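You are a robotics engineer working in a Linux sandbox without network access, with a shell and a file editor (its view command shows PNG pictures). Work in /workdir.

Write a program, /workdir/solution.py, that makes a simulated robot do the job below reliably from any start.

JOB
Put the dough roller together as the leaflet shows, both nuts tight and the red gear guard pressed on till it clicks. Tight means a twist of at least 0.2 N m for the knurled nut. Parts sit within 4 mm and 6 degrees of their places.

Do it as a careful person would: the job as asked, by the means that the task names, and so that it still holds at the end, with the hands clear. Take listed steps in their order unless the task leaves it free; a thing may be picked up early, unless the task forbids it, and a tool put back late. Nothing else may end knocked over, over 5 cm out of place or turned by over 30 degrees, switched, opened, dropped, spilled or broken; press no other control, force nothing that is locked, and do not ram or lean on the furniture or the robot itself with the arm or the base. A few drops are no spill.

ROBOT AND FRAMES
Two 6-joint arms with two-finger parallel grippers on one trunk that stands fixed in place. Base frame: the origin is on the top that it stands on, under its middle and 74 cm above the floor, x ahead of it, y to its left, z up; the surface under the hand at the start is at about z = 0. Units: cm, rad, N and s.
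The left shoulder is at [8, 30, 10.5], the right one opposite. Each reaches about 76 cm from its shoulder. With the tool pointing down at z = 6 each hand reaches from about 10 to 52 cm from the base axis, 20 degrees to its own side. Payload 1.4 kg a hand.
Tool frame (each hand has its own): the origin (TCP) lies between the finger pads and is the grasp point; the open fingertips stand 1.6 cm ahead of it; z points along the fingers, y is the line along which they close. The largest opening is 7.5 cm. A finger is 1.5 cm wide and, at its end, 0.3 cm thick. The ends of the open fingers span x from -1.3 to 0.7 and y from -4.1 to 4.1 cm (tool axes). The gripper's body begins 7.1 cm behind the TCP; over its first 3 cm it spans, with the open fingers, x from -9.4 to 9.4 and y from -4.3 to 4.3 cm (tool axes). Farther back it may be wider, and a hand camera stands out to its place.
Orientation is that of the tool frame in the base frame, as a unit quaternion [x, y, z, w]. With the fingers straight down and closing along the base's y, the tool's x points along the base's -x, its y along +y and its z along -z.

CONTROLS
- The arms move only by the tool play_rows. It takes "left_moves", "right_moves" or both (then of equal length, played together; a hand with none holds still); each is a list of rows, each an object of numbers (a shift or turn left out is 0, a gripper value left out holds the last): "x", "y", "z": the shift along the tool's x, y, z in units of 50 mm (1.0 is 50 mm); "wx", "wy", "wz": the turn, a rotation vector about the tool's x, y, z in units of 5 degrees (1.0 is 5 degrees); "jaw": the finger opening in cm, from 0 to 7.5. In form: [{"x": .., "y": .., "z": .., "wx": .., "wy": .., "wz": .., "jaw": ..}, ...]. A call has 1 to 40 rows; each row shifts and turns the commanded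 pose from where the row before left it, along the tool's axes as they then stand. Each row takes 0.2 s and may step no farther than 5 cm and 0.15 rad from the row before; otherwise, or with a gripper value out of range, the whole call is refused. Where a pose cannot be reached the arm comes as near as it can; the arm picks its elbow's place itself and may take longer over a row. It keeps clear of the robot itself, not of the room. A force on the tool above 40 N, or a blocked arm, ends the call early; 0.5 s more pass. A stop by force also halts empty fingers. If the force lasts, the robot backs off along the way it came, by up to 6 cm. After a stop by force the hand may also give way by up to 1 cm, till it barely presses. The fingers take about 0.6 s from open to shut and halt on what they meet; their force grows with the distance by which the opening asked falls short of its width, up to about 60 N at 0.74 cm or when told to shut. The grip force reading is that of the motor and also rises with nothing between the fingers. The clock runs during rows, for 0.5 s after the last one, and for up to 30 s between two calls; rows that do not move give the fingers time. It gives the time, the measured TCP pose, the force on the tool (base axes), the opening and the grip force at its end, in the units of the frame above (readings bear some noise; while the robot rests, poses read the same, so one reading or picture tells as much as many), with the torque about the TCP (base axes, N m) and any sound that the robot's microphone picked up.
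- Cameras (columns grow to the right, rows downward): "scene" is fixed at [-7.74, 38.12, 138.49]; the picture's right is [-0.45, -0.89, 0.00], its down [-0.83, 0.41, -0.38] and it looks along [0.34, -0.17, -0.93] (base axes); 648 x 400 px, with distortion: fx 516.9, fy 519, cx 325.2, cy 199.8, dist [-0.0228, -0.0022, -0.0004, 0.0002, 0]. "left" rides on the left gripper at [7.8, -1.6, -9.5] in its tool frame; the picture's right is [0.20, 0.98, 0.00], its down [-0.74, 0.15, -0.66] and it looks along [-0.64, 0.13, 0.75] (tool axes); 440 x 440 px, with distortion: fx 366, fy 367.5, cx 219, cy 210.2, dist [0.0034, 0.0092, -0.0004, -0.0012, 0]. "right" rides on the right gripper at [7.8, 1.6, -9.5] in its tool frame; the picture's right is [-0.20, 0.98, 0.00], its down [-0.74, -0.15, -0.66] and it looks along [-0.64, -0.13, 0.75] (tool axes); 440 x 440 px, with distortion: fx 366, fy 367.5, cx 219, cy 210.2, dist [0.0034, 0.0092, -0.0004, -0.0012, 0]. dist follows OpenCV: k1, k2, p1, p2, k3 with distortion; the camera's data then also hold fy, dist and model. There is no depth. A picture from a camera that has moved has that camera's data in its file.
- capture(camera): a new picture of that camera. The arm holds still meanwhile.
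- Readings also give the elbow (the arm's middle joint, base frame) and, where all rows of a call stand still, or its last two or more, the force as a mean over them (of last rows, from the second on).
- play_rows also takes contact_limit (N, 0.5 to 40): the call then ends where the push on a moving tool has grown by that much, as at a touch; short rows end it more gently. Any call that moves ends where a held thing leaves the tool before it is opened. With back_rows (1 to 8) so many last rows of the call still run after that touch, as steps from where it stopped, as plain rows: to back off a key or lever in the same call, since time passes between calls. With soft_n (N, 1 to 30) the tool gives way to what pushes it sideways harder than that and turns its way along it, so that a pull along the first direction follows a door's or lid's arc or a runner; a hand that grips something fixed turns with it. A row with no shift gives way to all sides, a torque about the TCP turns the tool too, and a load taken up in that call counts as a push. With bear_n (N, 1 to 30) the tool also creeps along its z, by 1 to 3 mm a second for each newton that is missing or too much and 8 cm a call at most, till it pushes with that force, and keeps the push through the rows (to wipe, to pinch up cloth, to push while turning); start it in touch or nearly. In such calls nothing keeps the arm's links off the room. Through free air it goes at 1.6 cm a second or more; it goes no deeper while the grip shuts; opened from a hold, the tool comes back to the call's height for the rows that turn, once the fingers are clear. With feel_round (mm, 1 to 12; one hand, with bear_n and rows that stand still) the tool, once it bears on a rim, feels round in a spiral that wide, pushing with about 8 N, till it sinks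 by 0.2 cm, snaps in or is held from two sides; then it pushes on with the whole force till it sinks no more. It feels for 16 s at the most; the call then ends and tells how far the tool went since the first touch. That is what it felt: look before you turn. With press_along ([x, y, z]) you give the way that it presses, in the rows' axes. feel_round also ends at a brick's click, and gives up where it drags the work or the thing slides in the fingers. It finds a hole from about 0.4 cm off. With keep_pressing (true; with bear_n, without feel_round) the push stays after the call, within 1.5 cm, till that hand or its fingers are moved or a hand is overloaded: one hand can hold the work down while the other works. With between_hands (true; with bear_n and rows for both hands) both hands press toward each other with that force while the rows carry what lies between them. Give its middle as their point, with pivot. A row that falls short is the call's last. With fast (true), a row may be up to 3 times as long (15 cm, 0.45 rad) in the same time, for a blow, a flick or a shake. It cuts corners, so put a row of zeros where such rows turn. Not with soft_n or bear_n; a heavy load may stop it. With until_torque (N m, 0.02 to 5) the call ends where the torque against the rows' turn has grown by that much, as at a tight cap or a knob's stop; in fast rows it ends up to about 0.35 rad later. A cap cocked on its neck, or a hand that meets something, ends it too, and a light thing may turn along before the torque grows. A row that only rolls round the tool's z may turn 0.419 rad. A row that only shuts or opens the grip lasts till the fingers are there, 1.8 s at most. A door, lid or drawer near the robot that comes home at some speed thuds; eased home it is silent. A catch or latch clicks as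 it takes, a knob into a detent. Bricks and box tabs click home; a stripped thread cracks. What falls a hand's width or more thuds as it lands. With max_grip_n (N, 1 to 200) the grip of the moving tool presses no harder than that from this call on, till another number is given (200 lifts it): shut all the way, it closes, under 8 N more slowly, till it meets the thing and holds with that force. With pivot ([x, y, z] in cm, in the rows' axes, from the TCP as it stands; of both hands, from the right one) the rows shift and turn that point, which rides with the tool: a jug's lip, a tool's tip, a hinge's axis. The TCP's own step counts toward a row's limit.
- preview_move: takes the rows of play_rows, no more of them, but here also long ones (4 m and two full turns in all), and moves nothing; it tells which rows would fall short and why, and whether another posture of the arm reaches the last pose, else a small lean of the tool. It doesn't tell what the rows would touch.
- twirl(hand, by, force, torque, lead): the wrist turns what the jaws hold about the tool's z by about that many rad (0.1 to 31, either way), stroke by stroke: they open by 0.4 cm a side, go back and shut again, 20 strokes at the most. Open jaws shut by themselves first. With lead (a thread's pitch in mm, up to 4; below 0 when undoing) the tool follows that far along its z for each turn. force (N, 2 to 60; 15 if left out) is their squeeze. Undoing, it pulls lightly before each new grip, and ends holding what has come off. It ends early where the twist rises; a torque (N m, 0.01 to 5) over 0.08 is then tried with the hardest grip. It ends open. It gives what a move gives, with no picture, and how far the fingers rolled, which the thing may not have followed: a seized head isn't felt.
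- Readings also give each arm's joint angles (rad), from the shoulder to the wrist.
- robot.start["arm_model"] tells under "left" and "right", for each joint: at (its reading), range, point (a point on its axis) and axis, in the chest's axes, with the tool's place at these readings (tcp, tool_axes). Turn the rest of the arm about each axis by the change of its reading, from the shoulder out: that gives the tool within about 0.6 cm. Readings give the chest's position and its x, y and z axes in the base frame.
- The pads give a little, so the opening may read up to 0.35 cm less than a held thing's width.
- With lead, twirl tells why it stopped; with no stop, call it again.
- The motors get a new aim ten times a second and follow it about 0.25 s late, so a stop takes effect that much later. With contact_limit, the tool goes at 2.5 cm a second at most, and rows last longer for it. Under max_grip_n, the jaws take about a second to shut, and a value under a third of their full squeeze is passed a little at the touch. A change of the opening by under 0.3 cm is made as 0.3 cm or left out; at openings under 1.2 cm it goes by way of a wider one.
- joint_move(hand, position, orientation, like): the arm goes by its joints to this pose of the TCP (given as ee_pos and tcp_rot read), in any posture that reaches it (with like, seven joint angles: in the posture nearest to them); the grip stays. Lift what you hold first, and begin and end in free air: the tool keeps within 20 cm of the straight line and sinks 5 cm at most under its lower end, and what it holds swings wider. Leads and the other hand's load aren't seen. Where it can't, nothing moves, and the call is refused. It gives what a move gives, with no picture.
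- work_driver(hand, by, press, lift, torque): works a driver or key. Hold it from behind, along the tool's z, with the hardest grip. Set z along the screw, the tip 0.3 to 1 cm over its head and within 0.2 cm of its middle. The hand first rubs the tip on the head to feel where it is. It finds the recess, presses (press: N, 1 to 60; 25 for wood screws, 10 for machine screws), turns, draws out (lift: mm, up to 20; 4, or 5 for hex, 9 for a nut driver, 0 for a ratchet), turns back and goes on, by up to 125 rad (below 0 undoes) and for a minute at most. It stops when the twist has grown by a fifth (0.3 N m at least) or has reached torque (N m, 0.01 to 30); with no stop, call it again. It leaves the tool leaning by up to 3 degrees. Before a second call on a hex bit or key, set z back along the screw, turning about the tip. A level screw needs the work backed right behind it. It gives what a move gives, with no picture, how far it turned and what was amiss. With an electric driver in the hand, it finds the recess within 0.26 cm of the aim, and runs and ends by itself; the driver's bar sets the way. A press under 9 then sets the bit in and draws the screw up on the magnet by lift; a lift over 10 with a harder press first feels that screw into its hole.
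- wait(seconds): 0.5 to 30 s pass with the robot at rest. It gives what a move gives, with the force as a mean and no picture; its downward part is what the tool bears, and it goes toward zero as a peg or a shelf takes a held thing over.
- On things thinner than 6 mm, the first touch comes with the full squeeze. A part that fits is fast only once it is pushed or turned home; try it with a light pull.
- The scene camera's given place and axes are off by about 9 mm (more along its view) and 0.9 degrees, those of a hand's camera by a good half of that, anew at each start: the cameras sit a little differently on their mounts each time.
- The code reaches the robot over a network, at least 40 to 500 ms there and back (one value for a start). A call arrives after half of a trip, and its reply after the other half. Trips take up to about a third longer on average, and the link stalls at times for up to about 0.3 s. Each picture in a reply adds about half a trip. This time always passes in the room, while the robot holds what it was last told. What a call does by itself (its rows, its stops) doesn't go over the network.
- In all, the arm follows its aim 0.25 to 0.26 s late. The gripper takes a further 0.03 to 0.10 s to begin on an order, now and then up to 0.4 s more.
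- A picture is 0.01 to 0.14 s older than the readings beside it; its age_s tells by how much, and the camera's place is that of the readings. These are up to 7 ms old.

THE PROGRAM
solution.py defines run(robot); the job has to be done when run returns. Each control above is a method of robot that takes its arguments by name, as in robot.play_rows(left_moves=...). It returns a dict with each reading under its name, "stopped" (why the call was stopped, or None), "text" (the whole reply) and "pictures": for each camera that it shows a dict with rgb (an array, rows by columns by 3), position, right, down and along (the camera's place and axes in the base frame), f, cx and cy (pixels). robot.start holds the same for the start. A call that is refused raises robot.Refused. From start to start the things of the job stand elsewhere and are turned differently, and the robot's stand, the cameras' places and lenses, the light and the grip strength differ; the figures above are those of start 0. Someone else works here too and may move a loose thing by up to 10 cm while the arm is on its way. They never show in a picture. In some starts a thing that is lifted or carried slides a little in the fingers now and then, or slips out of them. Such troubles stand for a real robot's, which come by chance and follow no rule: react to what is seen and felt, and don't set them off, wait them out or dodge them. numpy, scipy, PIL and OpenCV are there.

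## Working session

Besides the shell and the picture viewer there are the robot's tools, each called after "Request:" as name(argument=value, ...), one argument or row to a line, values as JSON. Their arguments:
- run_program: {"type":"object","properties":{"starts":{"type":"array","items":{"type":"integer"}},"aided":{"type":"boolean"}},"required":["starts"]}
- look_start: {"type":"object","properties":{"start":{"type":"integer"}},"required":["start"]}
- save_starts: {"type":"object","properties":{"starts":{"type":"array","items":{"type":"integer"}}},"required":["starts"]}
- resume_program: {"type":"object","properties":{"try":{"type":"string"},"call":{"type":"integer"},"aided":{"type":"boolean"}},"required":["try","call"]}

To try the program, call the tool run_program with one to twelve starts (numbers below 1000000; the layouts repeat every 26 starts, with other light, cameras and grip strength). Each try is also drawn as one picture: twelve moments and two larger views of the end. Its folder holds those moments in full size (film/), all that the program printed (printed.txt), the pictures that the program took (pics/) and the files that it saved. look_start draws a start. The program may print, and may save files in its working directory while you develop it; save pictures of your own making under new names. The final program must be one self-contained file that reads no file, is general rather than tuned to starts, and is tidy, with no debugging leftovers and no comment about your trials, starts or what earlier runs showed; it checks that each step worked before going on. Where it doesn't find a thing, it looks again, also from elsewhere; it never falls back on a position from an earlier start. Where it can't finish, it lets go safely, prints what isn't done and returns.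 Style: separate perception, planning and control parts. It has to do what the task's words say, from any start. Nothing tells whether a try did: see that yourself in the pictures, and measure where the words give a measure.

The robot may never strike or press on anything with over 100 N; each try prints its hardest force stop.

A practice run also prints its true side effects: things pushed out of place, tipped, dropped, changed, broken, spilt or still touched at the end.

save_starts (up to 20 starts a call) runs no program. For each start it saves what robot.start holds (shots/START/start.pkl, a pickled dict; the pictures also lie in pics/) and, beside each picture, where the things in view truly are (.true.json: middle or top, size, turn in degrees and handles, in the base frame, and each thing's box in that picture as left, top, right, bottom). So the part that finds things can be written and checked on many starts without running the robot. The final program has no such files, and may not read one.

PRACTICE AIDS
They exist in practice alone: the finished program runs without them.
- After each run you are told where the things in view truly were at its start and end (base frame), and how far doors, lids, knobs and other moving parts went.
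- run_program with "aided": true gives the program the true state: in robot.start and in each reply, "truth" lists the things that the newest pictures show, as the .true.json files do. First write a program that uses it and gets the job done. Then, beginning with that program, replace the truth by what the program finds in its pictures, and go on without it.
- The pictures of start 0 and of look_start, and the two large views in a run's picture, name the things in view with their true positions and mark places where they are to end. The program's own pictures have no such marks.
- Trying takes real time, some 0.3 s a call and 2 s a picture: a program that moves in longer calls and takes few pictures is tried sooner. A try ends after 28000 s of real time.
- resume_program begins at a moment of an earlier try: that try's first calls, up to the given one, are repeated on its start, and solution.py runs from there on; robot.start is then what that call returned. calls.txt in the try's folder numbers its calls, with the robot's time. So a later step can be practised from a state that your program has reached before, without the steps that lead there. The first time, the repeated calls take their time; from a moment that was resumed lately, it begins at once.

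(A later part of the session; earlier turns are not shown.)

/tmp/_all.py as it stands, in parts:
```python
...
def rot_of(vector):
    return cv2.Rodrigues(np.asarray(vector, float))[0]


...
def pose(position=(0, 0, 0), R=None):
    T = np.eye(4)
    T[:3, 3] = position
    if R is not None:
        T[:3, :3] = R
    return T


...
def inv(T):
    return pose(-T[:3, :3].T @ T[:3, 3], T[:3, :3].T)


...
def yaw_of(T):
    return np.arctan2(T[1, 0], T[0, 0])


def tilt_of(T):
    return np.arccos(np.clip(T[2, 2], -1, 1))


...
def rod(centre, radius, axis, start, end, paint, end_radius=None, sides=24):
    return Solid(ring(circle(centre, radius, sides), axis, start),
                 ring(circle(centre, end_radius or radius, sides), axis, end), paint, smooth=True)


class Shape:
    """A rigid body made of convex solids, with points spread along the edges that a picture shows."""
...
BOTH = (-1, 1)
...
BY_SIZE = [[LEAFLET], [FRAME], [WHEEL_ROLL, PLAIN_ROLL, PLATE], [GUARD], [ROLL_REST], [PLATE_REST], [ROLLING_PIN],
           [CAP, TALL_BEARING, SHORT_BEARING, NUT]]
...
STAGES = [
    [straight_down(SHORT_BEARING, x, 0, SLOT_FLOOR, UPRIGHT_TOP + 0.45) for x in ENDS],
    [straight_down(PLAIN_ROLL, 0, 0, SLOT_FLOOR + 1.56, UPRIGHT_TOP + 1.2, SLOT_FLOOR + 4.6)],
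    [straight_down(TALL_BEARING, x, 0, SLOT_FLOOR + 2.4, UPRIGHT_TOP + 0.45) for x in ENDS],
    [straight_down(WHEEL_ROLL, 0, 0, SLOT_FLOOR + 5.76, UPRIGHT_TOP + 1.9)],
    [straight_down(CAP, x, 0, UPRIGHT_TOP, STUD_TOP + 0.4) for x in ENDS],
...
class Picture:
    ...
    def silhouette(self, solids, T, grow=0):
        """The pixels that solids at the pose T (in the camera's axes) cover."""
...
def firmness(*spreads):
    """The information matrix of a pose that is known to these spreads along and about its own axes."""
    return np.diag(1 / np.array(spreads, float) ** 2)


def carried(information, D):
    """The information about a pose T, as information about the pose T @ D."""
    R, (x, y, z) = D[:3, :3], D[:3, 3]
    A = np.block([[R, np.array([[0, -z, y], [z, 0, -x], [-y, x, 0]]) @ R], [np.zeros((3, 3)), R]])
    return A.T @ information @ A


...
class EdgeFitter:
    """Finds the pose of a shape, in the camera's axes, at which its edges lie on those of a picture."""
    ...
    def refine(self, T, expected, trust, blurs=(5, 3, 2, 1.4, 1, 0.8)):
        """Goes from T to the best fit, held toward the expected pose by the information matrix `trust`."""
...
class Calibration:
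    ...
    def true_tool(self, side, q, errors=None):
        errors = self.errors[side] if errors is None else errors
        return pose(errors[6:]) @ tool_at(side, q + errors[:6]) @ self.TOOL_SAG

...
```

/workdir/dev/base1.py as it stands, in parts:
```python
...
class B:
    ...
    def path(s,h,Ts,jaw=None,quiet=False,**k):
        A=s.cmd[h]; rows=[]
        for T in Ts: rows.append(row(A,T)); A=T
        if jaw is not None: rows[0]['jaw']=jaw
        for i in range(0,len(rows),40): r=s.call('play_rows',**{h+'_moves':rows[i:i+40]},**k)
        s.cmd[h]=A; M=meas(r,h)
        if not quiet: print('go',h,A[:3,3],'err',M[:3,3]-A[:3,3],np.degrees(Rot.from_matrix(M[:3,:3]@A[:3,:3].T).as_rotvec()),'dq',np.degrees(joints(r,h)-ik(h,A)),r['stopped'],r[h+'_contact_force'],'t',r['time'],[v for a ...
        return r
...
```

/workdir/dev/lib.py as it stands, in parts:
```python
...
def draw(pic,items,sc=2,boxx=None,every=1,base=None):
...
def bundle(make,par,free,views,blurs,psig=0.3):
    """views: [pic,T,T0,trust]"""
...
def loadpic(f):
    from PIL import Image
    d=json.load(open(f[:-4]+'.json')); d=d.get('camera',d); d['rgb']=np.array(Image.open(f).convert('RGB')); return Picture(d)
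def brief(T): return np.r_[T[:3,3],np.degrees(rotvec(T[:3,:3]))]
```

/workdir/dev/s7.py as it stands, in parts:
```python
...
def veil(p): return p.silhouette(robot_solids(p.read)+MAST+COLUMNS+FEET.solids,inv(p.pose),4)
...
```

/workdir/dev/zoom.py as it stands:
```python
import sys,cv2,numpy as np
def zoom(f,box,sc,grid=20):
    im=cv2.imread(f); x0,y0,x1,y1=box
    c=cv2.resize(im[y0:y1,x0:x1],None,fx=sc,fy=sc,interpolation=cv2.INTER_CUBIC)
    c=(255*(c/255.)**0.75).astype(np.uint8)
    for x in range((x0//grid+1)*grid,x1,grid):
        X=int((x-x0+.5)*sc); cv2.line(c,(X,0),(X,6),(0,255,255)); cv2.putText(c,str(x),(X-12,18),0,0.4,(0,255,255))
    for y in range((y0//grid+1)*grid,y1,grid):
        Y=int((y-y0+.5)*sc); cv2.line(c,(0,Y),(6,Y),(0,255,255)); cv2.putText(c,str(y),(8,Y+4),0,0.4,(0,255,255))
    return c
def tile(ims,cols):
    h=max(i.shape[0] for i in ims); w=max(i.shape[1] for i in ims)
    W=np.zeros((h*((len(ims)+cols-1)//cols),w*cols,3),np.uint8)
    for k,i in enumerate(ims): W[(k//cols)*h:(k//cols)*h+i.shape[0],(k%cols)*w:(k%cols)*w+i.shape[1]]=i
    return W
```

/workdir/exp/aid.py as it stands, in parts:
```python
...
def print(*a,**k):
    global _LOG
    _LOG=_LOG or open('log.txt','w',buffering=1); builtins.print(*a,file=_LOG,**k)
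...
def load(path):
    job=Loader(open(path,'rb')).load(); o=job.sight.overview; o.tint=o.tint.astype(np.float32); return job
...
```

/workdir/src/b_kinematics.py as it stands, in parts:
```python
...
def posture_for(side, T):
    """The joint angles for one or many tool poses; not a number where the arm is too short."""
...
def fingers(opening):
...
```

View /tmp/m.png

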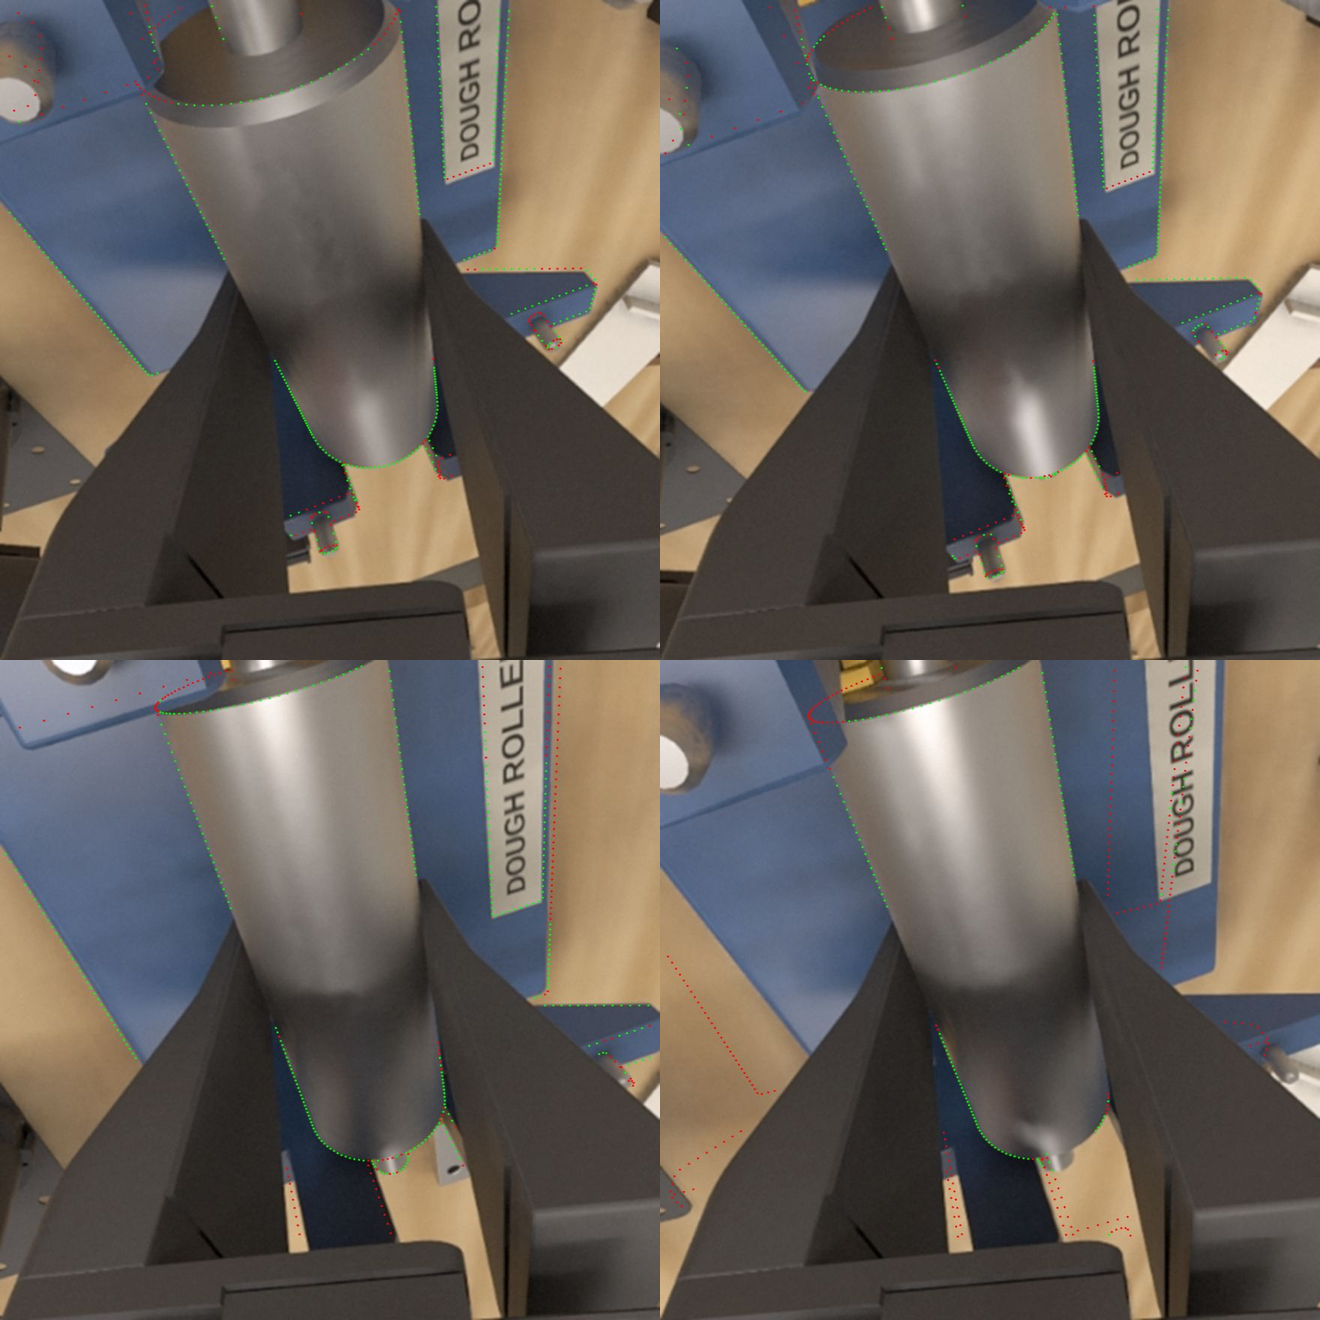

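```bash
cd /workdir && grep -a -B9 -A4 "do not get round" runs/026_start0/log.txt runs/026_start2/log.txt -h | cut -c1-190 | grep -v SAVED; cat src/a_geometry.py | sed -n 95,246p
```

```text
  #5 + nut [24.1 39.5 -0.   0.   0. ]
  #5 + nut [17.8  0.2 -0.   5.   0. ]
  #8 frame l 0.66/966 [25.8 17.1  0.   7.2  0. ]
  #10 frame l 0.67/1192 [25.6 17.1  0.   6.1  0.2]
  #12 frame l 0.67/1125 [25.6 17.   0.1  5.7  0.1]
  #14 recognise short bearing True 0.70/480 [44.5  7.7 -0.1 -7.7  1.6]
== #14 t41 carry short bearing left cost 2.8 final from [ 44.5   7.7  -0.1 172.3   1.6] to [  32.6   17.8    4.5 -174.3    0. ] grip [   0.    -0.2    1.9 -122.   122.    10.7] 2.4
  #16 thing short bearing True 0.70/473 [ 44.4   7.7   0.  172.2   2. ]
Setback: the fingers do not get round the short bearing
  #18 free_hands
  #23 recognise short bearing True 0.69/479 [44.5  7.6 -0.1 -7.8  1.5]
== #23 t62 carry short bearing left cost 2.8 final from [44.5  7.6 -0.1 -7.8  1.5] to [32.6 17.8  4.5  5.7  0. ] grip [  0.    0.2   1.9 122.  122.  -10.7] 2.4
--
  #102 held True 0.67/194 [   0.05   -0.      1.16    0.57 -170.56   -0.06]
     off z6.1 [-0.02 -0.    0.14] 0.7deg frame 0.62/370 F [-1.9  0.9  1.5]
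  #105 frame l 0.67/428 [25.8 17.3 -0.   6.7  0.1]
  #105 thing plain roll True 0.69/268 [26.1 17.3  6.1  6.5  0.2]
     off_seat [ 0.25 -0.03  0.09 -0.    0.34 -0.17]
  #108 recognise tall bearing True 0.69/541 [ 12.9 -16.9   0.5 131.3   1.4]
== #108 t226 carry tall bearing left cost 4.5 final from [ 12.9 -16.9   0.5 -48.7   1.4] to [32.9 18.1  6.9  6.4  0. ] grip [   0.     0.7    3.4  116.4 -116.4   20.5] 2.4
  #110 thing tall bearing True 0.69/624 [ 12.8 -16.8   0.6 -48.4   1.1]
Setback: the fingers do not get round the tall bearing
  #112 free_hands
  #117 recognise tall bearing True 0.71/631 [ 13.  -16.8   0.6 131.8   1.3]
== #117 t251 carry tall bearing left cost 4.5 final from [ 13.  -16.8   0.6 131.8   1.3] to [  32.9   18.1    6.9 -173.6    0. ] grip [   0.    -0.7    3.4 -116.4 -116.4  -20.5] 2.4
--
  #36 thing short bearing True 0.54/303 [27.4  0.6  4.4 93.7  1. ]
     off_seat [ 0.08 -0.08 -0.06 -0.42  0.88 -0.38]
  #40 frame r 0.62/1091 [27.   7.8  0.  94.4  0. ]
  #42 frame r 0.61/1134 [27.1  7.9  0.1 94.7  0. ]
  #44 frame r 0.56/1014 [27.1  7.8  0.  94.5  0.2]
  #46 recognise short bearing True 0.63/489 [58.5 -6.2 -0.3 10.2  0.8]
== #46 t112 carry short bearing right cost 11.5 stop from [58.5 -6.2 -0.3 10.2  0.8] to [32.  -8.  -0.  97.1  0. ] grip [ -1.8   0.    2.    0.  150.    0. ] 3.6
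  #48 thing short bearing True 0.62/405 [58.4 -6.  -0.1 10.3  0.3]
Setback: the fingers do not get round the short bearing
  #50 free_hands
  #55 recognise short bearing True 0.64/423 [58.3 -6.  -0.3 10.7  0.4]
== #55 t135 carry short bearing right cost 11.5 stop from [  58.3   -6.    -0.3 -169.3    0.4] to [ 32.   -8.   -0.  -82.9   0. ] grip [  1.8   0.    2.  173.9   0.  -46.6] 3.6


def yaw_of(T):
    return np.arctan2(T[1, 0], T[0, 0])


def tilt_of(T):
    return np.arccos(np.clip(T[2, 2], -1, 1))


def wrapped(angle, period=2 * np.pi):
    return (angle + period / 2) % period - period / 2


def unit(v):
    return v / np.maximum(np.linalg.norm(v, axis=-1, keepdims=True), 1e-12)


def orthonormal(M):
    U, _, V = np.linalg.svd(M)
    return U @ V


class Solid:
    """A convex body between two rings of corners; a smooth one has no edges along its side."""

    def __init__(self, low, high, paint, smooth=False):
        self.low, self.high = np.array(low, float), np.array(high, float)
        self.paint, self.smooth = paint, smooth
        self.corners = np.vstack([self.low, self.high])
        self.middle = self.corners.mean(0)
        self.radius = np.linalg.norm(self.corners - self.middle, axis=1).max()
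        ahead_low, ahead_high = np.roll(self.low, -1, 0), np.roll(self.high, -1, 0)
        sides = np.cross(ahead_high - self.low, self.high - ahead_low)
        ends = [np.cross(ring, np.roll(ring, -1, 0)).sum(0) for ring in (self.low, self.high)]
        anchors = np.vstack([(self.low + ahead_high) / 2, self.low[:1], self.high[:1]])
        normals = unit(np.vstack([sides] + ends))
        self.normals = normals * np.sign(((anchors - self.middle) * normals).sum(1))[:, None]
        self.offsets = (self.corners @ self.normals.T).max(0)

    def depth(self, points):
        """How far the points lie outside (below 0: inside)."""
        return (points @ self.normals.T - self.offsets).max(-1)

    def entry(self, eye, rays):
        """The multiple of each ray at which it enters, or infinity."""
        gap = self.offsets - self.normals @ eye
        rate = rays @ self.normals.T
        rate = np.where(np.abs(rate) < 1e-12, 1e-12, rate)
        t = gap / rate
        enter = np.where(rate < 0, t, -np.inf).max(1)
        leave = np.where(rate > 0, t, np.inf).min(1)
        return np.where((enter < leave) & (leave > 0), enter, np.inf)

    def moved(self, T):
        return Solid(apply(T, self.low), apply(T, self.high), self.paint, self.smooth)


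def ring(outline, axis, at):
    return np.insert(np.array(outline, float), axis, at, axis=1)


def prism(outline, axis, start, end, paint):
    return Solid(ring(outline, axis, start), ring(outline, axis, end), paint)


def box(xs, ys, zs, paint):
    return prism([(xs[0], ys[0]), (xs[1], ys[0]), (xs[1], ys[1]), (xs[0], ys[1])], 2, *zs, paint)


def circle(centre, radius, sides=24):
    a = np.arange(sides) * 2 * np.pi / sides
    return np.array(centre) + radius * np.c_[np.cos(a), np.sin(a)]


def rod(centre, radius, axis, start, end, paint, end_radius=None, sides=24):
    return Solid(ring(circle(centre, radius, sides), axis, start),
                 ring(circle(centre, end_radius or radius, sides), axis, end), paint, smooth=True)


class Shape:
    """A rigid body made of convex solids, with points spread along the edges that a picture shows."""

    def __init__(self, solids, marks=(), spacing=0.15, like=None):
        self.solids = solids
        self.corners = np.vstack([s.corners for s in solids])
        self.low, self.high = self.corners.min(0), self.corners.max(0)
        self.middle = (self.low + self.high) / 2
        self.radius = np.linalg.norm(self.corners - self.middle, axis=1).max()
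        starts, ends, sides, drawn = [], [], [], []
        for s in solids:
            count = len(s.low)
            starts += [s.low, s.high, s.low]
            ends += [np.roll(s.low, -1, 0), np.roll(s.high, -1, 0), s.high]
            beside = np.stack([np.roll(s.normals[:count], 1, 0), s.normals[:count]], 1)
            sides += [np.zeros((2 * count, 2, 3)), beside * s.smooth]
            drawn += [False] * (3 * count)
        for outline in marks:
            starts.append(outline)
            ends.append(np.roll(outline, -1, 0))
            sides.append(np.zeros((len(outline), 2, 3)))
            drawn += [True] * len(outline)
        starts, ends, sides = np.vstack(starts), np.vstack(ends), np.vstack(sides)
        spans = ends - starts
        if like is None:
            counts = np.maximum(1, np.round(np.linalg.norm(spans, axis=1) / spacing)).astype(int)
            edge = np.repeat(np.arange(len(counts)), counts)
            share = np.concatenate([(np.arange(n) + 0.5) / n for n in counts])
            true = np.array(drawn)[edge] | self._on_edge(
                starts[edge] + share[:, None] * spans[edge], unit(spans[edge]), sides[edge].any((1, 2)))
            self.edge, self.share = edge[true], share[true]
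        else:
            self.edge, self.share = like.edge, like.share
        self.points = starts[self.edge] + self.share[:, None] * spans[self.edge]
        self.tangents = unit(spans[self.edge])
        self.sides = sides[self.edge]
        self.smooth = self.sides.any((1, 2))

    def _on_edge(self, points, tangents, smooth):
        """False where an edge of one solid is buried in the body or lies in a flat face of it."""
        u = unit(np.cross(tangents, [0.31, 0.57, 0.76]))
        v = np.cross(tangents, u)
        inside = np.zeros(len(points), int)
        for a in np.arange(16) * np.pi / 8:
            inside += self.depth(points + 0.01 * (np.cos(a) * u + np.sin(a) * v)) < 0
        return (inside < 15) & (smooth | (inside != 8))

    def depth(self, points):
        return np.min([s.depth(points) for s in self.solids], 0)

    def cast(self, eye, rays):
        """For each ray from the eye, the multiple at which it meets the body, and which solid it meets."""
        nearest, which = np.full(len(rays), np.inf), np.full(len(rays), -1)
        ways = unit(rays)
        for k, s in enumerate(self.solids):
            to = s.middle - eye
            near = np.flatnonzero(to @ to - (ways @ to) ** 2 < s.radius ** 2)
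            if len(near):
                t = s.entry(eye, rays[near])
                closer = t < nearest[near]
                nearest[near[closer]], which[near[closer]] = t[closer], k
        return nearest, which

    def hides(self, eye, points, slack=0.0):
        rays = points - eye
        return self.cast(eye, rays)[0] < 1 - slack / np.linalg.norm(rays, axis=1)

    def seen_from(self, eye):
        """The indices of the edge points that the body itself leaves in view."""
        facing = np.einsum('nij,nj->ni', self.sides, self.points - eye)
        index = np.flatnonzero(~self.smooth | (facing[:, 0] * facing[:, 1] < 0))
        return index[~self.hides(eye, self.points[index], 0.05)]
```

```bash
cd /workdir && cat src/d_edges.py; cat dev/lib.py | head -120
```

```text
# ======================================================================================
# Perception: pictures, and fitting a shape's edges to them
# ======================================================================================

class Picture:
    """A camera's picture. `veil` marks the pixels in which the robot itself is in the way."""

    def __init__(self, shot):
        self.focal = np.array([shot['f'], shot.get('fy', shot['f'])])
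        self.centre = np.array([shot['cx'], shot['cy']])
        self.lens = np.array(shot.get('dist', np.zeros(5)), float)
        self.pose = pose(shot['position'], orthonormal(np.c_[shot['right'], shot['down'], shot['along']]))
        self.rgb = np.asarray(shot['rgb'])
        self.size = np.array(self.rgb.shape[1::-1])
        self.smooth = cv2.GaussianBlur(self.rgb.astype(np.float32), (0, 0), 0.8)
        self.slope_x = cv2.Scharr(self.smooth, -1, 1, 0) / 32
        self.slope_y = cv2.Scharr(self.smooth, -1, 0, 1) / 32
        self.grain = 1.5 + 0.03 * self.smooth.mean(-1)
        self.veil = np.zeros(self.rgb.shape[:2], np.uint8)

    def halved(self):
        small = Picture(dict(f=self.focal[0] / 2, fy=self.focal[1] / 2, cx=self.centre[0] / 2 - 0.25, cy=self.centre[1] / 2 - 0.25,
                             dist=self.lens, rgb=cv2.resize(self.rgb, self.size // 2, interpolation=cv2.INTER_AREA),
                             **dict(zip(('right', 'down', 'along', 'position'), self.pose[:3].T))))
        small.veil = self.veil[::2, ::2].copy()
        return small

    def local(self, T):
        return inv(self.pose) @ T

    def pixels(self, points):
        """Where points, given in the camera's axes, show."""
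        depth = np.maximum(points[..., 2], 0.5)
        x, y = np.clip(points[..., 0] / depth, -2, 2), np.clip(points[..., 1] / depth, -2, 2)
        k1, k2, p1, p2, k3 = self.lens
        r = x * x + y * y
        gain = 1 + r * (k1 + r * (k2 + r * k3))
        return np.stack([x * gain + 2 * p1 * x * y + p2 * (r + 2 * x * x),
                         y * gain + p1 * (r + 2 * y * y) + 2 * p2 * x * y], -1) * self.focal + self.centre

    def rays(self, pixels):
        matrix = np.array([[self.focal[0], 0, self.centre[0]], [0, self.focal[1], self.centre[1]], [0, 0, 1]])
        flat = cv2.undistortPoints(np.array(pixels, float).reshape(-1, 1, 2), matrix, self.lens).reshape(-1, 2)
        return np.c_[flat, np.ones(len(flat))]

    def project(self, points):
        return self.pixels(apply(inv(self.pose), points))

    def on_plane(self, pixels, height=0.0):
        rays = self.rays(pixels) @ self.pose[:3, :3].T
        return self.pose[:3, 3] + rays * (height - self.pose[2, 3]) / np.minimum(rays[:, 2:], -0.02)

    def shows(self, pixels, border=3):
        inside = ((pixels >= border) & (pixels <= self.size - 1 - border)).all(-1)
        column, row = np.moveaxis(np.clip(np.round(pixels), 0, self.size - 1).astype(int), -1, 0)
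        return inside & (self.veil[row, column] == 0)

    def silhouette(self, solids, T, grow=0):
        """The pixels that solids at the pose T (in the camera's axes) cover."""
        mask = np.zeros_like(self.veil)
        for solid in solids:
            corners = apply(T, solid.corners)
            if corners[:, 2].max() > 1:
                hull = cv2.convexHull(np.round(self.pixels(corners) * 16).astype(np.int32))
                cv2.fillConvexPoly(mask, hull, 1, shift=4)
        return cv2.dilate(mask, disc(grow)) if grow else mask

    def edge_maps(self):
        """For eight directions, how near each pixel is to an edge across that direction."""
        maps = []
        for a in np.arange(8) * np.pi / 8:
            across = np.linalg.norm(self.slope_x * np.cos(a) + self.slope_y * np.sin(a), axis=-1)
            along = np.linalg.norm(self.slope_y * np.cos(a) - self.slope_x * np.sin(a), axis=-1)
            edge = saturated(np.maximum(0, across - 1.5 * along) / self.grain) * (self.veil == 0)
            maps.append(cv2.GaussianBlur(edge.astype(np.float32), (0, 0), 2.0))
        return maps


def disc(radius):
    return cv2.getStructuringElement(cv2.MORPH_ELLIPSE, (2 * radius + 1, 2 * radius + 1))


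def saturated(strength):
    return strength ** 2 / (1 + strength ** 2)


def sampled(image, pixels):
    return cv2.remap(image, pixels[..., 0].astype(np.float32), pixels[..., 1].astype(np.float32),
                     cv2.INTER_LINEAR, borderMode=cv2.BORDER_REPLICATE)


def firmness(*spreads):
    """The information matrix of a pose that is known to these spreads along and about its own axes."""
    return np.diag(1 / np.array(spreads, float) ** 2)


def carried(information, D):
    """The information about a pose T, as information about the pose T @ D."""
    R, (x, y, z) = D[:3, :3], D[:3, 3]
    A = np.block([[R, np.array([[0, -z, y], [z, 0, -x], [-y, x, 0]]) @ R], [np.zeros((3, 3)), R]])
    return A.T @ information @ A


@dataclass
class Fit:
    pose: np.ndarray
    support: float = 0.0
    count: int = 0
    information: np.ndarray = field(default_factory=lambda: np.zeros((6, 6)))


class EdgeFitter:
    """Finds the pose of a shape, in the camera's axes, at which its edges lie on those of a picture."""

    def __init__(self, picture, shape, screens=(), keep=None):
        self.picture, self.shape, self.screens, self.keep = picture, shape, screens, keep

    def in_view(self, T):
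        index = self.shape.seen_from(inv(T)[:3, 3])
        points = apply(T, self.shape.points[index])
        index = index[(points[:, 2] > 2) & self.picture.shows(self.picture.pixels(points))]
        for screen, place in self.screens:
            local = inv(place)
            index = index[~screen.hides(local[:3, 3], apply(local @ T, self.shape.points[index]), 0.1)]
        return self.keep(self, T, index) if self.keep else index

    def layout(self, T, index):
        """The pixels of the edge points, and the directions across their edges."""
        points = apply(T, self.shape.points[index])
        pixels = self.picture.pixels(points)
        along = unit(self.picture.pixels(points + 0.01 * self.shape.tangents[index] @ T[:3, :3].T) - pixels)
        return pixels, along[:, ::-1] * [-1, 1]

    def offsets(self, pixels, across, blur):
        """For each edge point, how far off the picture's edge lies, and how sure that is."""
        picture, reach = self.picture, max(2.5, 2.5 * blur)
        steps = np.arange(-reach, reach + 0.01, 0.5 if blur < 3 else 1.0)
        probes = pixels[:, None] + steps[None, :, None] * across[:, None]
        gx, gy = sampled(picture.slope_x, probes), sampled(picture.slope_y, probes)
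        nx, ny = across[:, None, :1], across[:, None, 1:]
        slope, skew = np.linalg.norm(gx * nx + gy * ny, axis=-1), np.linalg.norm(gy * nx - gx * ny, axis=-1)
        point, k = np.nonzero((slope[:, 1:-1] > slope[:, :-2]) & (slope[:, 1:-1] >= slope[:, 2:]))
        before, peak, after = slope[point, k], slope[point, k + 1], slope[point, k + 2]
        at = steps[k + 1] + (steps[1] - steps[0]) * (before - after) / np.minimum(2 * (before - 2 * peak + after), -1e-6)
        found = pixels[point] + at[:, None] * across[point]
        weight = saturated(np.maximum(0, peak - 2 * skew[point, k + 1]) / sampled(picture.grain, probes)[point, k + 1])
        weight *= np.exp(-0.5 * (at / blur) ** 2) * picture.shows(found)
        if blur <= 2 and len(point):
            rival = cKDTree(pixels).query(found)[1]
            nearest = np.abs(((found - pixels[rival]) * across[rival]).sum(1))
            weight *= np.exp(-2 * np.maximum(0, np.abs(at) - nearest) ** 2)
        total = np.bincount(point, weight, len(pixels))
        return np.bincount(point, weight * at, len(pixels)) / (total + 1e-9), total / (total + 0.15)

    def jacobian(self, T, index, across):
        points = apply(T, self.shape.points[index])
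        scaled = across * self.picture.focal / points[:, 2:]
        shift = np.c_[scaled, -(scaled * points[:, :2]).sum(1) / points[:, 2]] @ T[:3, :3]
        return np.c_[shift, np.cross(self.shape.points[index], shift)]

    def slide(self, T, reach):
        """T, turned about the camera so that the edges as a whole shift to their best place within reach."""
        index = self.in_view(T)
        if len(index) < 10:
            return T
        pixels, across = self.layout(T, index)
        bins = np.round(np.arctan2(across[:, 1], across[:, 0]) / np.pi * 8).astype(int) % 8
        score = np.zeros((2 * reach + 1, 2 * reach + 1), np.float32)
        padded = [np.pad(edges, reach) for edges in self.picture.edge_maps]
        for (column, row), k in zip(np.round(pixels).astype(int), bins):
            score += padded[k][row:row + 2 * reach + 1, column:column + 2 * reach + 1]
        shift = np.array(np.unravel_index(score.argmax(), score.shape)[::-1]) - reach
        before, after = unit(self.picture.rays([pixels.mean(0), pixels.mean(0) + shift]))
        return pose(R=rot_of(np.cross(before, after))) @ T

    def refine(self, T, expected, trust, blurs=(5, 3, 2, 1.4, 1, 0.8)):
        """Goes from T to the best fit, held toward the expected pose by the information matrix `trust`."""
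        fit = Fit(T)
        for blur in blurs:
            index = self.in_view(T)
            if len(index) < 10:
                return Fit(T)
            for _ in range(3):
                pixels, across = self.layout(T, index)
                offset, sure = self.offsets(pixels, across, blur)
                J = self.jacobian(T, index, across)
                weighted = J * (sure / blur ** 2 / 4)[:, None]
                information = weighted.T @ J
                T = nudged(T, np.linalg.solve(information + trust, weighted.T @ offset + trust @ step_to(T, expected)))
            fit = Fit(T, sure.mean(), len(index), information)
        return fit


def finger_outline(fitter, T, index):
    """Of the fingers' edge points, those on the outline of their front part."""
    pixels, across = fitter.layout(T, index)
    eye, free = inv(T)[:3, 3], np.zeros(len(index), bool)
    for s in (-1, 1):
        free |= fitter.shape.cast(eye, fitter.picture.rays(pixels + s * across) @ T[:3, :3])[1] < 0
    return index[free & (pixels[:, 1] < 345) & (fitter.shape.points[index, 2] > -4.6)]


MOUNT_TRUST = firmness(0.3, 0.3, 0.6, 0.006, 0.006, 0.006)


def finger_fit(picture, given, opening):
    """The tool's pose in the axes of its own camera, from the fingers in a picture."""
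    fitter = EdgeFitter(picture, fingers(round(opening, 2)), keep=finger_outline)
    weak = carried(MOUNT_TRUST, inv(given)) / 4
    return fitter.refine(fitter.slide(inv(given), 22), inv(given), weak, (8, 5, 3, 2, 1.4, 1, 0.8))


def find_mount(given, fits):
    """The camera's true pose on the tool, from its given pose and several finger fits."""
    total, pull = MOUNT_TRUST.copy(), np.zeros(6)
    for fit in fits:
        if fit.support > 0.6:
            information = carried(fit.information, inv(fit.pose))
            total += information
            pull += (information + MOUNT_TRUST / 4) @ step_to(given, inv(fit.pose))
    return nudged(given, np.linalg.solve(total, pull))
"""dev: loads the src modules as one namespace, plus log helpers"""
import glob,pickle,sys,json,time,os
os.environ.setdefault('OMP_NUM_THREADS','1'); os.environ.setdefault('OPENBLAS_NUM_THREADS','1')
import types,linecache
_src=''.join(open(f).read() for f in sorted(glob.glob('/workdir/src/*.py')))
open('/tmp/_all.py','w').write(_src)
exec(compile(_src,'/tmp/_all.py','exec'),globals())
sys.path.insert(0,'/workdir/dev')
from zoom import tile
np.set_printoptions(precision=3,suppress=True,linewidth=200)
def meas(r,h): return pose(r[h+'_ee_pos'],Rotation.from_quat(r[h+'_tcp_rot']).as_matrix())
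def qread(r,h): return np.array(r[h+'_joint angles'])[[0,1,3,4,5,6]]
def loadlog(d):
    L=pickle.load(open(glob.glob(f'/workdir/runs/{d}*/log.pkl')[0],'rb')); out=[]; last=L[0][2]; prev=last
    for k,(n,a,r) in enumerate(L):
        if 'left_ee_pos' in r: prev=last; last=r
        for h,s in (r.get('pictures') or {}).items():
            p=Picture(s); p.hand=h; p.read=last; p.prev=prev; p.truth=r.get('truth'); p.k=k; p.run=d; out.append(p)
    return out
def draw(pic,items,sc=2,boxx=None,every=1,base=None):
    im=cv2.resize((255*((pic.rgb if base is None else base)[...,::-1]/255.)**0.8).astype(np.uint8),None,fx=sc,fy=sc,interpolation=cv2.INTER_CUBIC)
    for it in items:
        sh,T=it[:2]; f=EdgeFitter(pic,sh,it[2] if len(it)>2 else ()); i=f.in_view(T)[::every]
        if not len(i): continue
        uv,n=f.layout(T,i); d,w=f.offsets(uv,n,1.0)
        for (u,v),ww in zip((uv+.5)*sc-.5,w): cv2.circle(im,(int(u*16),int(v*16)),12,(0,255,0) if ww>.4 else (0,0,255),-1,cv2.LINE_AA,4)
    if boxx is not None: x0,y0,x1,y1=[int(max(0,b)*sc) for b in boxx]; im=im[y0:y1,x0:x1]
    return im
def closeup(p,sh,T,size=300,items=None,pad=8):
    uv=p.pixels(apply(T,sh.corners)); c=(uv.min(0)+uv.max(0))/2; r=min(p.size.min()/2,np.ptp(uv,axis=0).max()/2+pad); c=np.clip(c,r,p.size-r)
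    return draw(p,items if items is not None else [(sh,T)],size/(2*r),(c[0]-r,c[1]-r,c[0]+r,c[1]+r))[:size,:size]
def bundle(make,par,free,views,blurs,psig=0.3):
    """views: [pic,T,T0,trust]"""
    p0=dict(par)
    for sig in blurs:
        sh=make(par); dP=np.stack([(make({**par,k:par[k]+1e-4},sh).points-sh.points)/1e-4 for k in free],-1)
        vis=[EdgeFitter(v[0],sh).in_view(v[1]) for v in views]
        for _ in range(2):
            m=len(free); A=np.eye(m)/psig**2; b=np.array([p0[k]-par[k] for k in free])/psig**2; back=[]
            for (p,T,T0,L),i in zip(views,vis):
                f=EdgeFitter(p,sh); uv,n=f.layout(T,i); d,w=f.offsets(uv,n,sig); J=f.jacobian(T,i,n); Jp=np.einsum('nk,nkm->nm',J[:,:3],dP[i]); W=w/sig**2/4
                H=J.T@(J*W[:,None])+L; C=J.T@(Jp*W[:,None]); g=J.T@(W*d)+L@step_to(T,T0); Hi=np.linalg.inv(H)
                A+=Jp.T@(Jp*W[:,None])-C.T@Hi@C; b+=Jp.T@(W*d)-C.T@Hi@g; back.append((Hi,C,g,w.mean()))
            x=np.linalg.solve(A,b)
            for k,v in zip(free,x): par[k]+=v
            for v,(Hi,C,g,_) in zip(views,back): v[1]=nudged(v[1],Hi@(g-C@x))
            sh=make(par,sh)
    sd=np.sqrt(np.diag(np.linalg.inv(A)))
    print(' '.join(f'{k}={par[k]:.3f}({s:.3f})' for k,s in zip(free,sd))); print('support',np.percentile([b[3] for b in back],[0,25,50,100]).round(2),len(back))
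    return par
def loadpic(f):
    from PIL import Image
    d=json.load(open(f[:-4]+'.json')); d=d.get('camera',d); d['rgb']=np.array(Image.open(f).convert('RGB')); return Picture(d)
def brief(T): return np.r_[T[:3,3],np.degrees(rotvec(T[:3,:3]))]
```

```bash
cd /workdir && ls runs/026_start0/ runs/026_start0/pics | head -24 | tr '\n' ' '; ls runs/026_start0/pics | wc -l; head -12 runs/026_start0/calls.txt; cat runs/026_start0/pics/$(ls runs/026_start0/pics | grep json | sed -n 8p) | head -c 700; du -sh runs/026_start0/*; cat src/d_tints.py
```

```text
runs/026_start0/: calls.txt film film.png log.txt ov pics printed.txt solution.py st  runs/026_start0/pics: 000_left.json 000_left.png 000_right.json 000_right.png 000_scene.json 000_scene.png 007_scene.json 007_scene.png 008_scene.json 008_scene.png 011_left.json 011_left.png 422
1 7.2 s play_rows
2 9.3 s play_rows
3 13.1 s play_rows
4 16.8 s play_rows
5 16.9 s capture
6 20.7 s capture
7 28.8 s play_rows
8 28.9 s capture
9 32.1 s play_rows
10 32.2 s capture
11 34.8 s play_rows
12 34.9 s capture
{"position": [9.9, 13.3, 30.0], "right": [-0.6931, 0.4869, -0.5316], "down": [0.1892, 0.8345, 0.5175], "along": [0.6956, 0.2581, -0.6705], "f": 366.0, "cx": 219.0, "cy": 210.2, "fy": 367.5, "dist": [0.0034, 0.0092, -0.0004, -0.0012, 0], "model": "radial", "age_s": 0.022}16K	runs/026_start0/calls.txt
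3.3M	runs/026_start0/film
1.4M	runs/026_start0/film.png
48K	runs/026_start0/log.txt
12M	runs/026_start0/ov
59M	runs/026_start0/pics
4.0K	runs/026_start0/printed.txt
132K	runs/026_start0/solution.py
65M	runs/026_start0/st


# ======================================================================================
# Perception: finding things by their paint and outline
# ======================================================================================

# A pixel's tint is its brightness, warmth and yellowness, as logarithms and less those of the table around it.
# For each paint: its mean tint, the spreads, and how brightness and yellowness rise with warmth.
PAINTS = {
    'table': ((0.0, 0.0, 0.0), (0.06, 0.045, 0.009), (-1.3, 0.07)),
    'shade': ((-0.2, 0.02, 0.0), (0.2, 0.05, 0.011), (-1.0, 0.08)),
    'wood': ((0.08, 0.12, -0.01), (0.11, 0.045, 0.01), (-0.5, 0.1)),
    'brown': ((-0.63, 0.15, -0.05), (0.22, 0.09, 0.023), (-1.1, 0.1)),
    'brass': ((-0.42, 0.53, 0.17), (0.19, 0.33, 0.027), (-0.74, 0.3)),
    'red': ((-0.59, 0.56, -0.42), (0.18, 0.24, 0.12), (-0.5, 0.0)),
    'blue': ((-0.4, -1.0, -0.11), (0.2, 0.2, 0.022), (0.86, 0.0)),
    'black': ((-1.1, -0.27, -0.06), (0.32, 0.19, 0.022), (0.0, 0.15)),
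    'steel': ((0.03, -0.36, -0.05), (0.26, 0.12, 0.016), (-1.2, 0.13)),
    'white': ((0.33, -0.44, -0.055), (0.16, 0.07, 0.012), (-1.6, 0.1))}


def tints_of(picture):
    """The picture's tints. The table is the most common warm colour, and the light on it changes slowly."""
    r, g, b = np.moveaxis(np.log(cv2.GaussianBlur(picture.rgb.astype(np.float32), (0, 0), 0.6) + 4), -1, 0)
    tint = np.stack([(r + g + b) / 3, r - b, g - (r + b) / 2], -1)
    warm = (np.abs(tint[..., 1] - 0.65) < 0.27) & (np.abs(tint[..., 2] - 0.08) < 0.07) & (picture.veil == 0)
    tint -= np.median(tint[warm], 0) if warm.sum() > 200 else np.float32([4.85, 0.62, 0.08])
    for spread, tolerance in ((40, 0.14), (14, 0.07)):
        weight = warm * np.exp(-0.5 * ((tint / np.float32([0.3, tolerance, 0.025])) ** 2).sum(-1))
        sums = cv2.GaussianBlur(np.dstack([tint * weight[..., None], weight]), (0, 0), spread)
        tint -= sums[..., :3] / (sums[..., 3:] + 0.01)
    return tint


def paint_scores(tint):
    """For each paint, the log odds of each pixel against its showing whatever else. `around` is for the bare table."""
    density = {}
    for paint, (mean, spread, (brighter, yellower)) in PAINTS.items():
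        off = tint - np.float32(mean)
        off -= off[..., 1:2] * np.float32([brighter, 0, yellower])
        density[paint] = (1 + ((off / np.float32(spread)) ** 2).sum(-1) / 8) ** -5.5 / float(np.prod(spread))
    bare = 0.75 * density['table'] + 0.25 * density['shade']
    anything = bare + 0.01 * sum(density.values()) + 0.05
    return {paint: np.log(np.clip(value / anything, 0.1, 50)) for paint, value in {**density, 'around': bare}.items()}


def table_outline(picture, tint, known):
    """The corners of the table that the robot stands on, as far as a picture from above shows it."""
    bare = cv2.morphologyEx(((paint_scores(tint)['around'] > -0.7) & known).astype(np.uint8), cv2.MORPH_OPEN, disc(4))
    patch = cv2.connectedComponents(bare)[1]
    rows, columns = np.nonzero(bare)
    places = picture.on_plane(np.c_[columns, rows])[:, :2]
    own = np.isin(patch[rows, columns], patch[rows, columns][np.linalg.norm(places - [25, 0], axis=1) < 50])
    return cv2.convexHull(places[own].astype(np.float32))[:, 0]


def depth_within(outline, places):
    """How far places on the table's plane lie inside a convex outline."""
    sides = ConvexHull(outline).equations
    return -(places[..., :2] @ sides[:, :2].T + sides[:, 2]).max(-1)


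@dataclass(eq=False)
class Find:
    """`score` sums the log odds over the thing's area, `quality` is their mean, and `seen` is the share of it in view."""
    kind: Kind
    pose: np.ndarray
    score: float = 0.0
    quality: float = 0.0
    seen: float = 0.0


class Finder:
    """Finds things in a picture's tints, leaving out the pixels that other things have claimed."""

    GOOD, BAND = 0.55, 4

    def __init__(self, picture, tint, known, outline):
        self.picture, self.scores = picture, paint_scores(tint)
        self.scores['known'] = np.ones_like(self.scores['around'])
        grid = np.stack(np.meshgrid(*(np.arange(0, n, 2) for n in picture.size)), -1)
        on_table = depth_within(outline, picture.on_plane(grid.reshape(-1, 2))).reshape(grid.shape[:2]) > 0
        self.leave_out(~(known & on_table.repeat(2, 0).repeat(2, 1)))
        self.scores['around'][self.scores['known'] == 0] = -0.6
        self.leave_out(np.pad(np.zeros(picture.size[::-1] - 2, bool), 1, constant_values=True))

    def leave_out(self, mask):
        for scores in self.scores.values():
            scores[mask] = 0

    def claim(self, thing):
        grow = 5 if thing.kind is LEAFLET else 2
        self.leave_out(self.picture.silhouette(thing.kind.shape.solids + thing.kind.behind[:1], self.picture.local(thing.pose), grow) > 0)

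    def scale_at(self, point):
        return self.picture.focal[0] / max(8.0, np.linalg.norm(point - self.picture.pose[:3, 3]))

    def stamp(self, kind, T):
        """A corner pixel, and from there on what share of each pixel the thing's paints and a band around it cover."""
        solids = kind.shape.solids
        corners = apply(T, kind.shape.corners)
        pixels = self.picture.project(corners).clip(-0.3 * self.picture.size, 1.3 * self.picture.size)
        corner = np.floor(pixels.min(0)).astype(int) - self.BAND
        size = np.ceil(pixels.max(0)).astype(int) + self.BAND + 1 - corner
        cuts = np.cumsum([len(solid.corners) for solid in solids])[:-1]
        outlines = np.split(np.round(((pixels - corner) * 3 + 1) * 4).astype(np.int32), cuts)
        paints, canvas = list(dict.fromkeys(solid.paint for solid in solids)), np.zeros(3 * size[::-1], np.uint8)
        for k in np.argsort([heights.max() for heights in np.split(corners[:, 2], cuts)]):
            cv2.fillConvexPoly(canvas, cv2.convexHull(outlines[k]), 1 + paints.index(solids[k].paint), shift=2)
        masks = {paint: cv2.resize(np.float32(canvas == k + 1), size, interpolation=cv2.INTER_AREA) for k, paint in enumerate(paints)}
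        whole = sum(masks.values())
        masks['around'] = cv2.dilate(whole, disc(self.BAND - 1)) - cv2.dilate(whole, disc(1))
        return corner, masks, whole

    def match(self, kind, T, reach):
        """The best place within `reach` cm for a thing turned as in T."""
        middle = apply(T, kind.shape.middle)
        scale = self.scale_at(middle)
        reach = int(np.ceil(reach * scale))
        corner, masks, whole = self.stamp(kind, T)
        size = np.array(whole.shape[::-1])
        centre = corner + (size - 1) / 2
        scores = sum(cv2.matchTemplate(cv2.getRectSubPix(self.scores[paint], size + 2 * reach, centre), mask, cv2.TM_CCORR)
                     for paint, mask in masks.items())
        shift = np.array(cv2.minMaxLoc(scores)[3]) - reach
        moved = self.picture.on_plane([self.picture.project(middle) + shift], middle[2])[0]
        seen, area = (cv2.getRectSubPix(self.scores['known'], size, centre + shift) * whole).sum(), whole.sum() + 1e-6
        return Find(kind, shifted(T, moved - middle), scores.max() / scale ** 2, scores.max() / max(seen, 0.5 * area), seen / area)

    def finds_at(self, kind, pixel, reach, rests):
        """For each way of lying, the turn and place near a pixel that fit best; the best first."""
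        finds = []
        for rest in rests:
            middle = apply(rest, kind.shape.middle)
            place = self.picture.on_plane([pixel], middle[2])[0]
            start, step = shifted(rest, place - middle), min(20 * DEG, 1.8 / kind.shape.radius)
            best = max((self.match(kind, turned(start, place, yaw), reach) for yaw in np.arange(0, kind.period(rest), step)),
                       key=lambda find: find.score)
            for turn in (step / 2, step / 4):
                best = max((self.match(kind, turned(best.pose, apply(best.pose, kind.shape.middle), yaw), 0.8) for yaw in (0, -turn, turn)),
                           key=lambda find: find.score)
            best.score *= 1.0 if rest is kind.usual[0] else 0.9
            finds.append(best)
        return sorted(finds, key=lambda find: -find.score)

    def spots(self, kind):
        """The few pixels around which the most of a kind's main paint lies."""
        shape, scale = kind.shape, self.scale_at(self.picture.on_plane([self.picture.size / 2])[0])
        paint = np.maximum(self.scores[shape.solids[0].paint], 0)
        amount = cv2.GaussianBlur(paint, (0, 0), 0.3 * scale * (shape.high - shape.low)[:2].min())
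        window = np.ones([2 * int(0.4 * scale * shape.radius) + 3] * 2, np.uint8)
        rows, columns = np.nonzero((amount == cv2.dilate(amount, window)) & (amount > 0.25))
        strongest = np.argsort(-amount[rows, columns])[:int(np.clip(30 / shape.radius, 1, 5))]
        return list(zip(columns[strongest], rows[strongest]))

    def search(self, wanted, tumbled, refuted=()):
        """Finds as many of the wanted kinds as it can, big things first, but none where it has been refuted.
        The tumbled kinds may lie any way up."""
        wanted, found = list(wanted), []
        for group in BY_SIZE:
            finds = {}
            while kinds := [kind for kind in group if kind in wanted]:
                finds = {(kind, spot): self.match(kind, finds[kind, spot].pose, 0.5) if (kind, spot) in finds else
                         self.finds_at(kind, spot, 0.55 * kind.shape.radius + 0.3, kind.ways if kind in tumbled else kind.usual[:1])[0]
                         for kind in kinds for spot in self.spots(kind)}
                good = [find for find in finds.values() if find.quality > self.GOOD
                        and not any(thing.kind is find.kind and distance(thing.pose, find.pose)[0] < 1.5 for thing in refuted)]
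                if not good:
                    break
                found.append(max(good, key=lambda find: find.score))
                wanted.remove(found[-1].kind)
                self.claim(found[-1])
        return found
```

```bash
cd /workdir/dev && cat > st.py <<'EOF'
"""dev: load saved job states and pictures of a run (current src)"""
from lib import *
import re,copyreg
KINDS=[k for g in BY_SIZE for k in g]; FLAT=[s for g in STAGES for s in g]; STATIC=KINDS+FLAT+[g for k in KINDS for g in k.grips+k.turning]
class Loader(pickle.Unpickler):
    def persistent_load(s,i): return None if i=='spy' else STATIC[min(i,len(STATIC)-1)] if isinstance(i,int) else globals()[i[1:]]
    def find_class(s,m,n): return globals()[n] if n in globals() and m not in sys.modules else super().find_class(m,n)
def state(run,n=None):
    d=f'/workdir/runs/{run}/st/'; ns=sorted(int(f[:-4]) for f in os.listdir(d)); n=max(k for k in ns if n is None or k<=n)
    job=Loader(open(d+f'{n}.pkl','rb')).load(); o=job.sight.overview; o.tint=o.tint.astype(np.float32); return job
def picfile(run,n):
    caps=[int(l.split()[0]) for l in open(f'/workdir/runs/{run}/calls.txt') if 'capture' in l]
    fs=[f for f in sorted(glob.glob(f'/workdir/runs/{run}/pics/*.png'),key=lambda f:int(os.path.basename(f).split('_')[0])) if not os.path.basename(f).startswith('000')]
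    return fs[caps.index(n)]
def handpic(run,n,job,opening):
    f=picfile(run,n); p=loadpic(f); p.side=side=f[:-4].split('_')[-1]; S=job.sight
    p.read=p.pose@inv(S.given[side]); p.q=posture_for(side,p.read); p.pose=job.world.calibration.true_tool(side,p.q)@S.mounts[side]
    p.veil=p.silhouette(fingers(round(opening,1)).solids,inv(S.mounts[side]),3); p.veil[385:]=1
    return p
def nums(s): return np.array([float(x) for x in re.findall(r'-?\d+\.?\d*',s)])
def helds(run,name):
    """(call, hold pose, width) of the held pictures of a kind"""
    kind=None
    for l in open(f'/workdir/runs/{run}/log.txt'):
        if l.startswith('=='): kind=name in l and 'carry' in l; w=float(l.split()[-1]) if kind else 0
        elif kind and ' held True' in l:
            v=nums(l[l.index('['):]); yield int(l.split()[0][1:]),pose(v[:3],rot_of(np.radians(v[3:]))),w
def lies(T): return np.r_[T[:3,3],np.degrees([yaw_of(T),tilt_of(T)])].round(1)
EOF
cat > r1.py <<'EOF'
from st import *
par=dict(L=5.75,c=0.25,e=1.75,r=2.0,a=0.6)
def make(p,like=None):
    return Shape([rod((0,0),p['r'],0,-p['L']+p['c'],p['L']-p['c'],'steel',sides=32)]+[rod((0,0),p['r'],0,s*(p['L']-p['c']),s*p['L'],'steel',p['e'],sides=32) for s in BOTH]+[rod((0,0),p['a'],0,-8.6,9.4,'steel',sides=16)],like=like)
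views=[]
for run in ('026_start0','026_start2','026_start9'):
    job=state(run)
    for name in ('plain roll','handwheel roll'):
        H=list(helds(run,name))
        for n,T,w in H[:3]:
            p=handpic(run,n,job,3.95); M=inv(job.sight.mounts[p.side])@T
            trust=carried(firmness(0.5,0.05,0.3,0.01,0.1,0.01),T)
            sh=make(par); f=max((EdgeFitter(p,sh).refine(M@pose((dx,0,0)),M,trust,(2,1.4,1,.8)) for dx in (-.3,-.15,0,.15,.3)),key=lambda f:f.support)
            print(run,n,brief(inv(M)@f.pose)[:3],round(f.support,2)); views.append([p,f.pose,M,trust])
bundle(make,par,['L','c','e','r','a'],views,(2,1.4,1,1,.8,.8))
sh=make(par); cv2.imwrite('/tmp/m.png',tile([draw(v[0],[(sh,v[1])],1) for v in views[::2][:9]],3))
EOF
python r1.py
```

```text
026_start0 91 [ 0.064 -0.017  0.074] 0.63
026_start0 93 [ 0.056 -0.015  0.089] 0.64
026_start0 95 [ 0.053 -0.016  0.09 ] 0.65
026_start0 187 [ 0.075 -0.008  0.042] 0.58
026_start0 189 [ 0.062 -0.009  0.061] 0.7
026_start0 191 [ 0.063 -0.01   0.062] 0.66
026_start2 102 [0.164 0.02  0.08 ] 0.67
026_start2 105 [0.163 0.021 0.079] 0.62
026_start2 107 [0.168 0.021 0.083] 0.61
026_start2 177 [-0.1    0.01   0.022] 0.54
026_start2 179 [-0.116 -0.001 -0.006] 0.62
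026_start2 181 [-0.112  0.001  0.001] 0.67
026_start9 98 [-0.137  0.     0.013] 0.71
026_start9 101 [-0.131 -0.     0.024] 0.67
026_start9 103 [-0.136  0.001  0.021] 0.64
026_start9 316 [-0.17  -0.002 -0.001] 0.65
026_start9 319 [-0.183  0.004  0.021] 0.59
026_start9 321 [-0.112  0.002  0.038] 0.61
L=5.769(0.017) c=0.201(0.003) e=1.794(0.007) r=1.996(0.007) a=0.604(0.005)
support [0.6  0.7  0.71 0.79] 18
```

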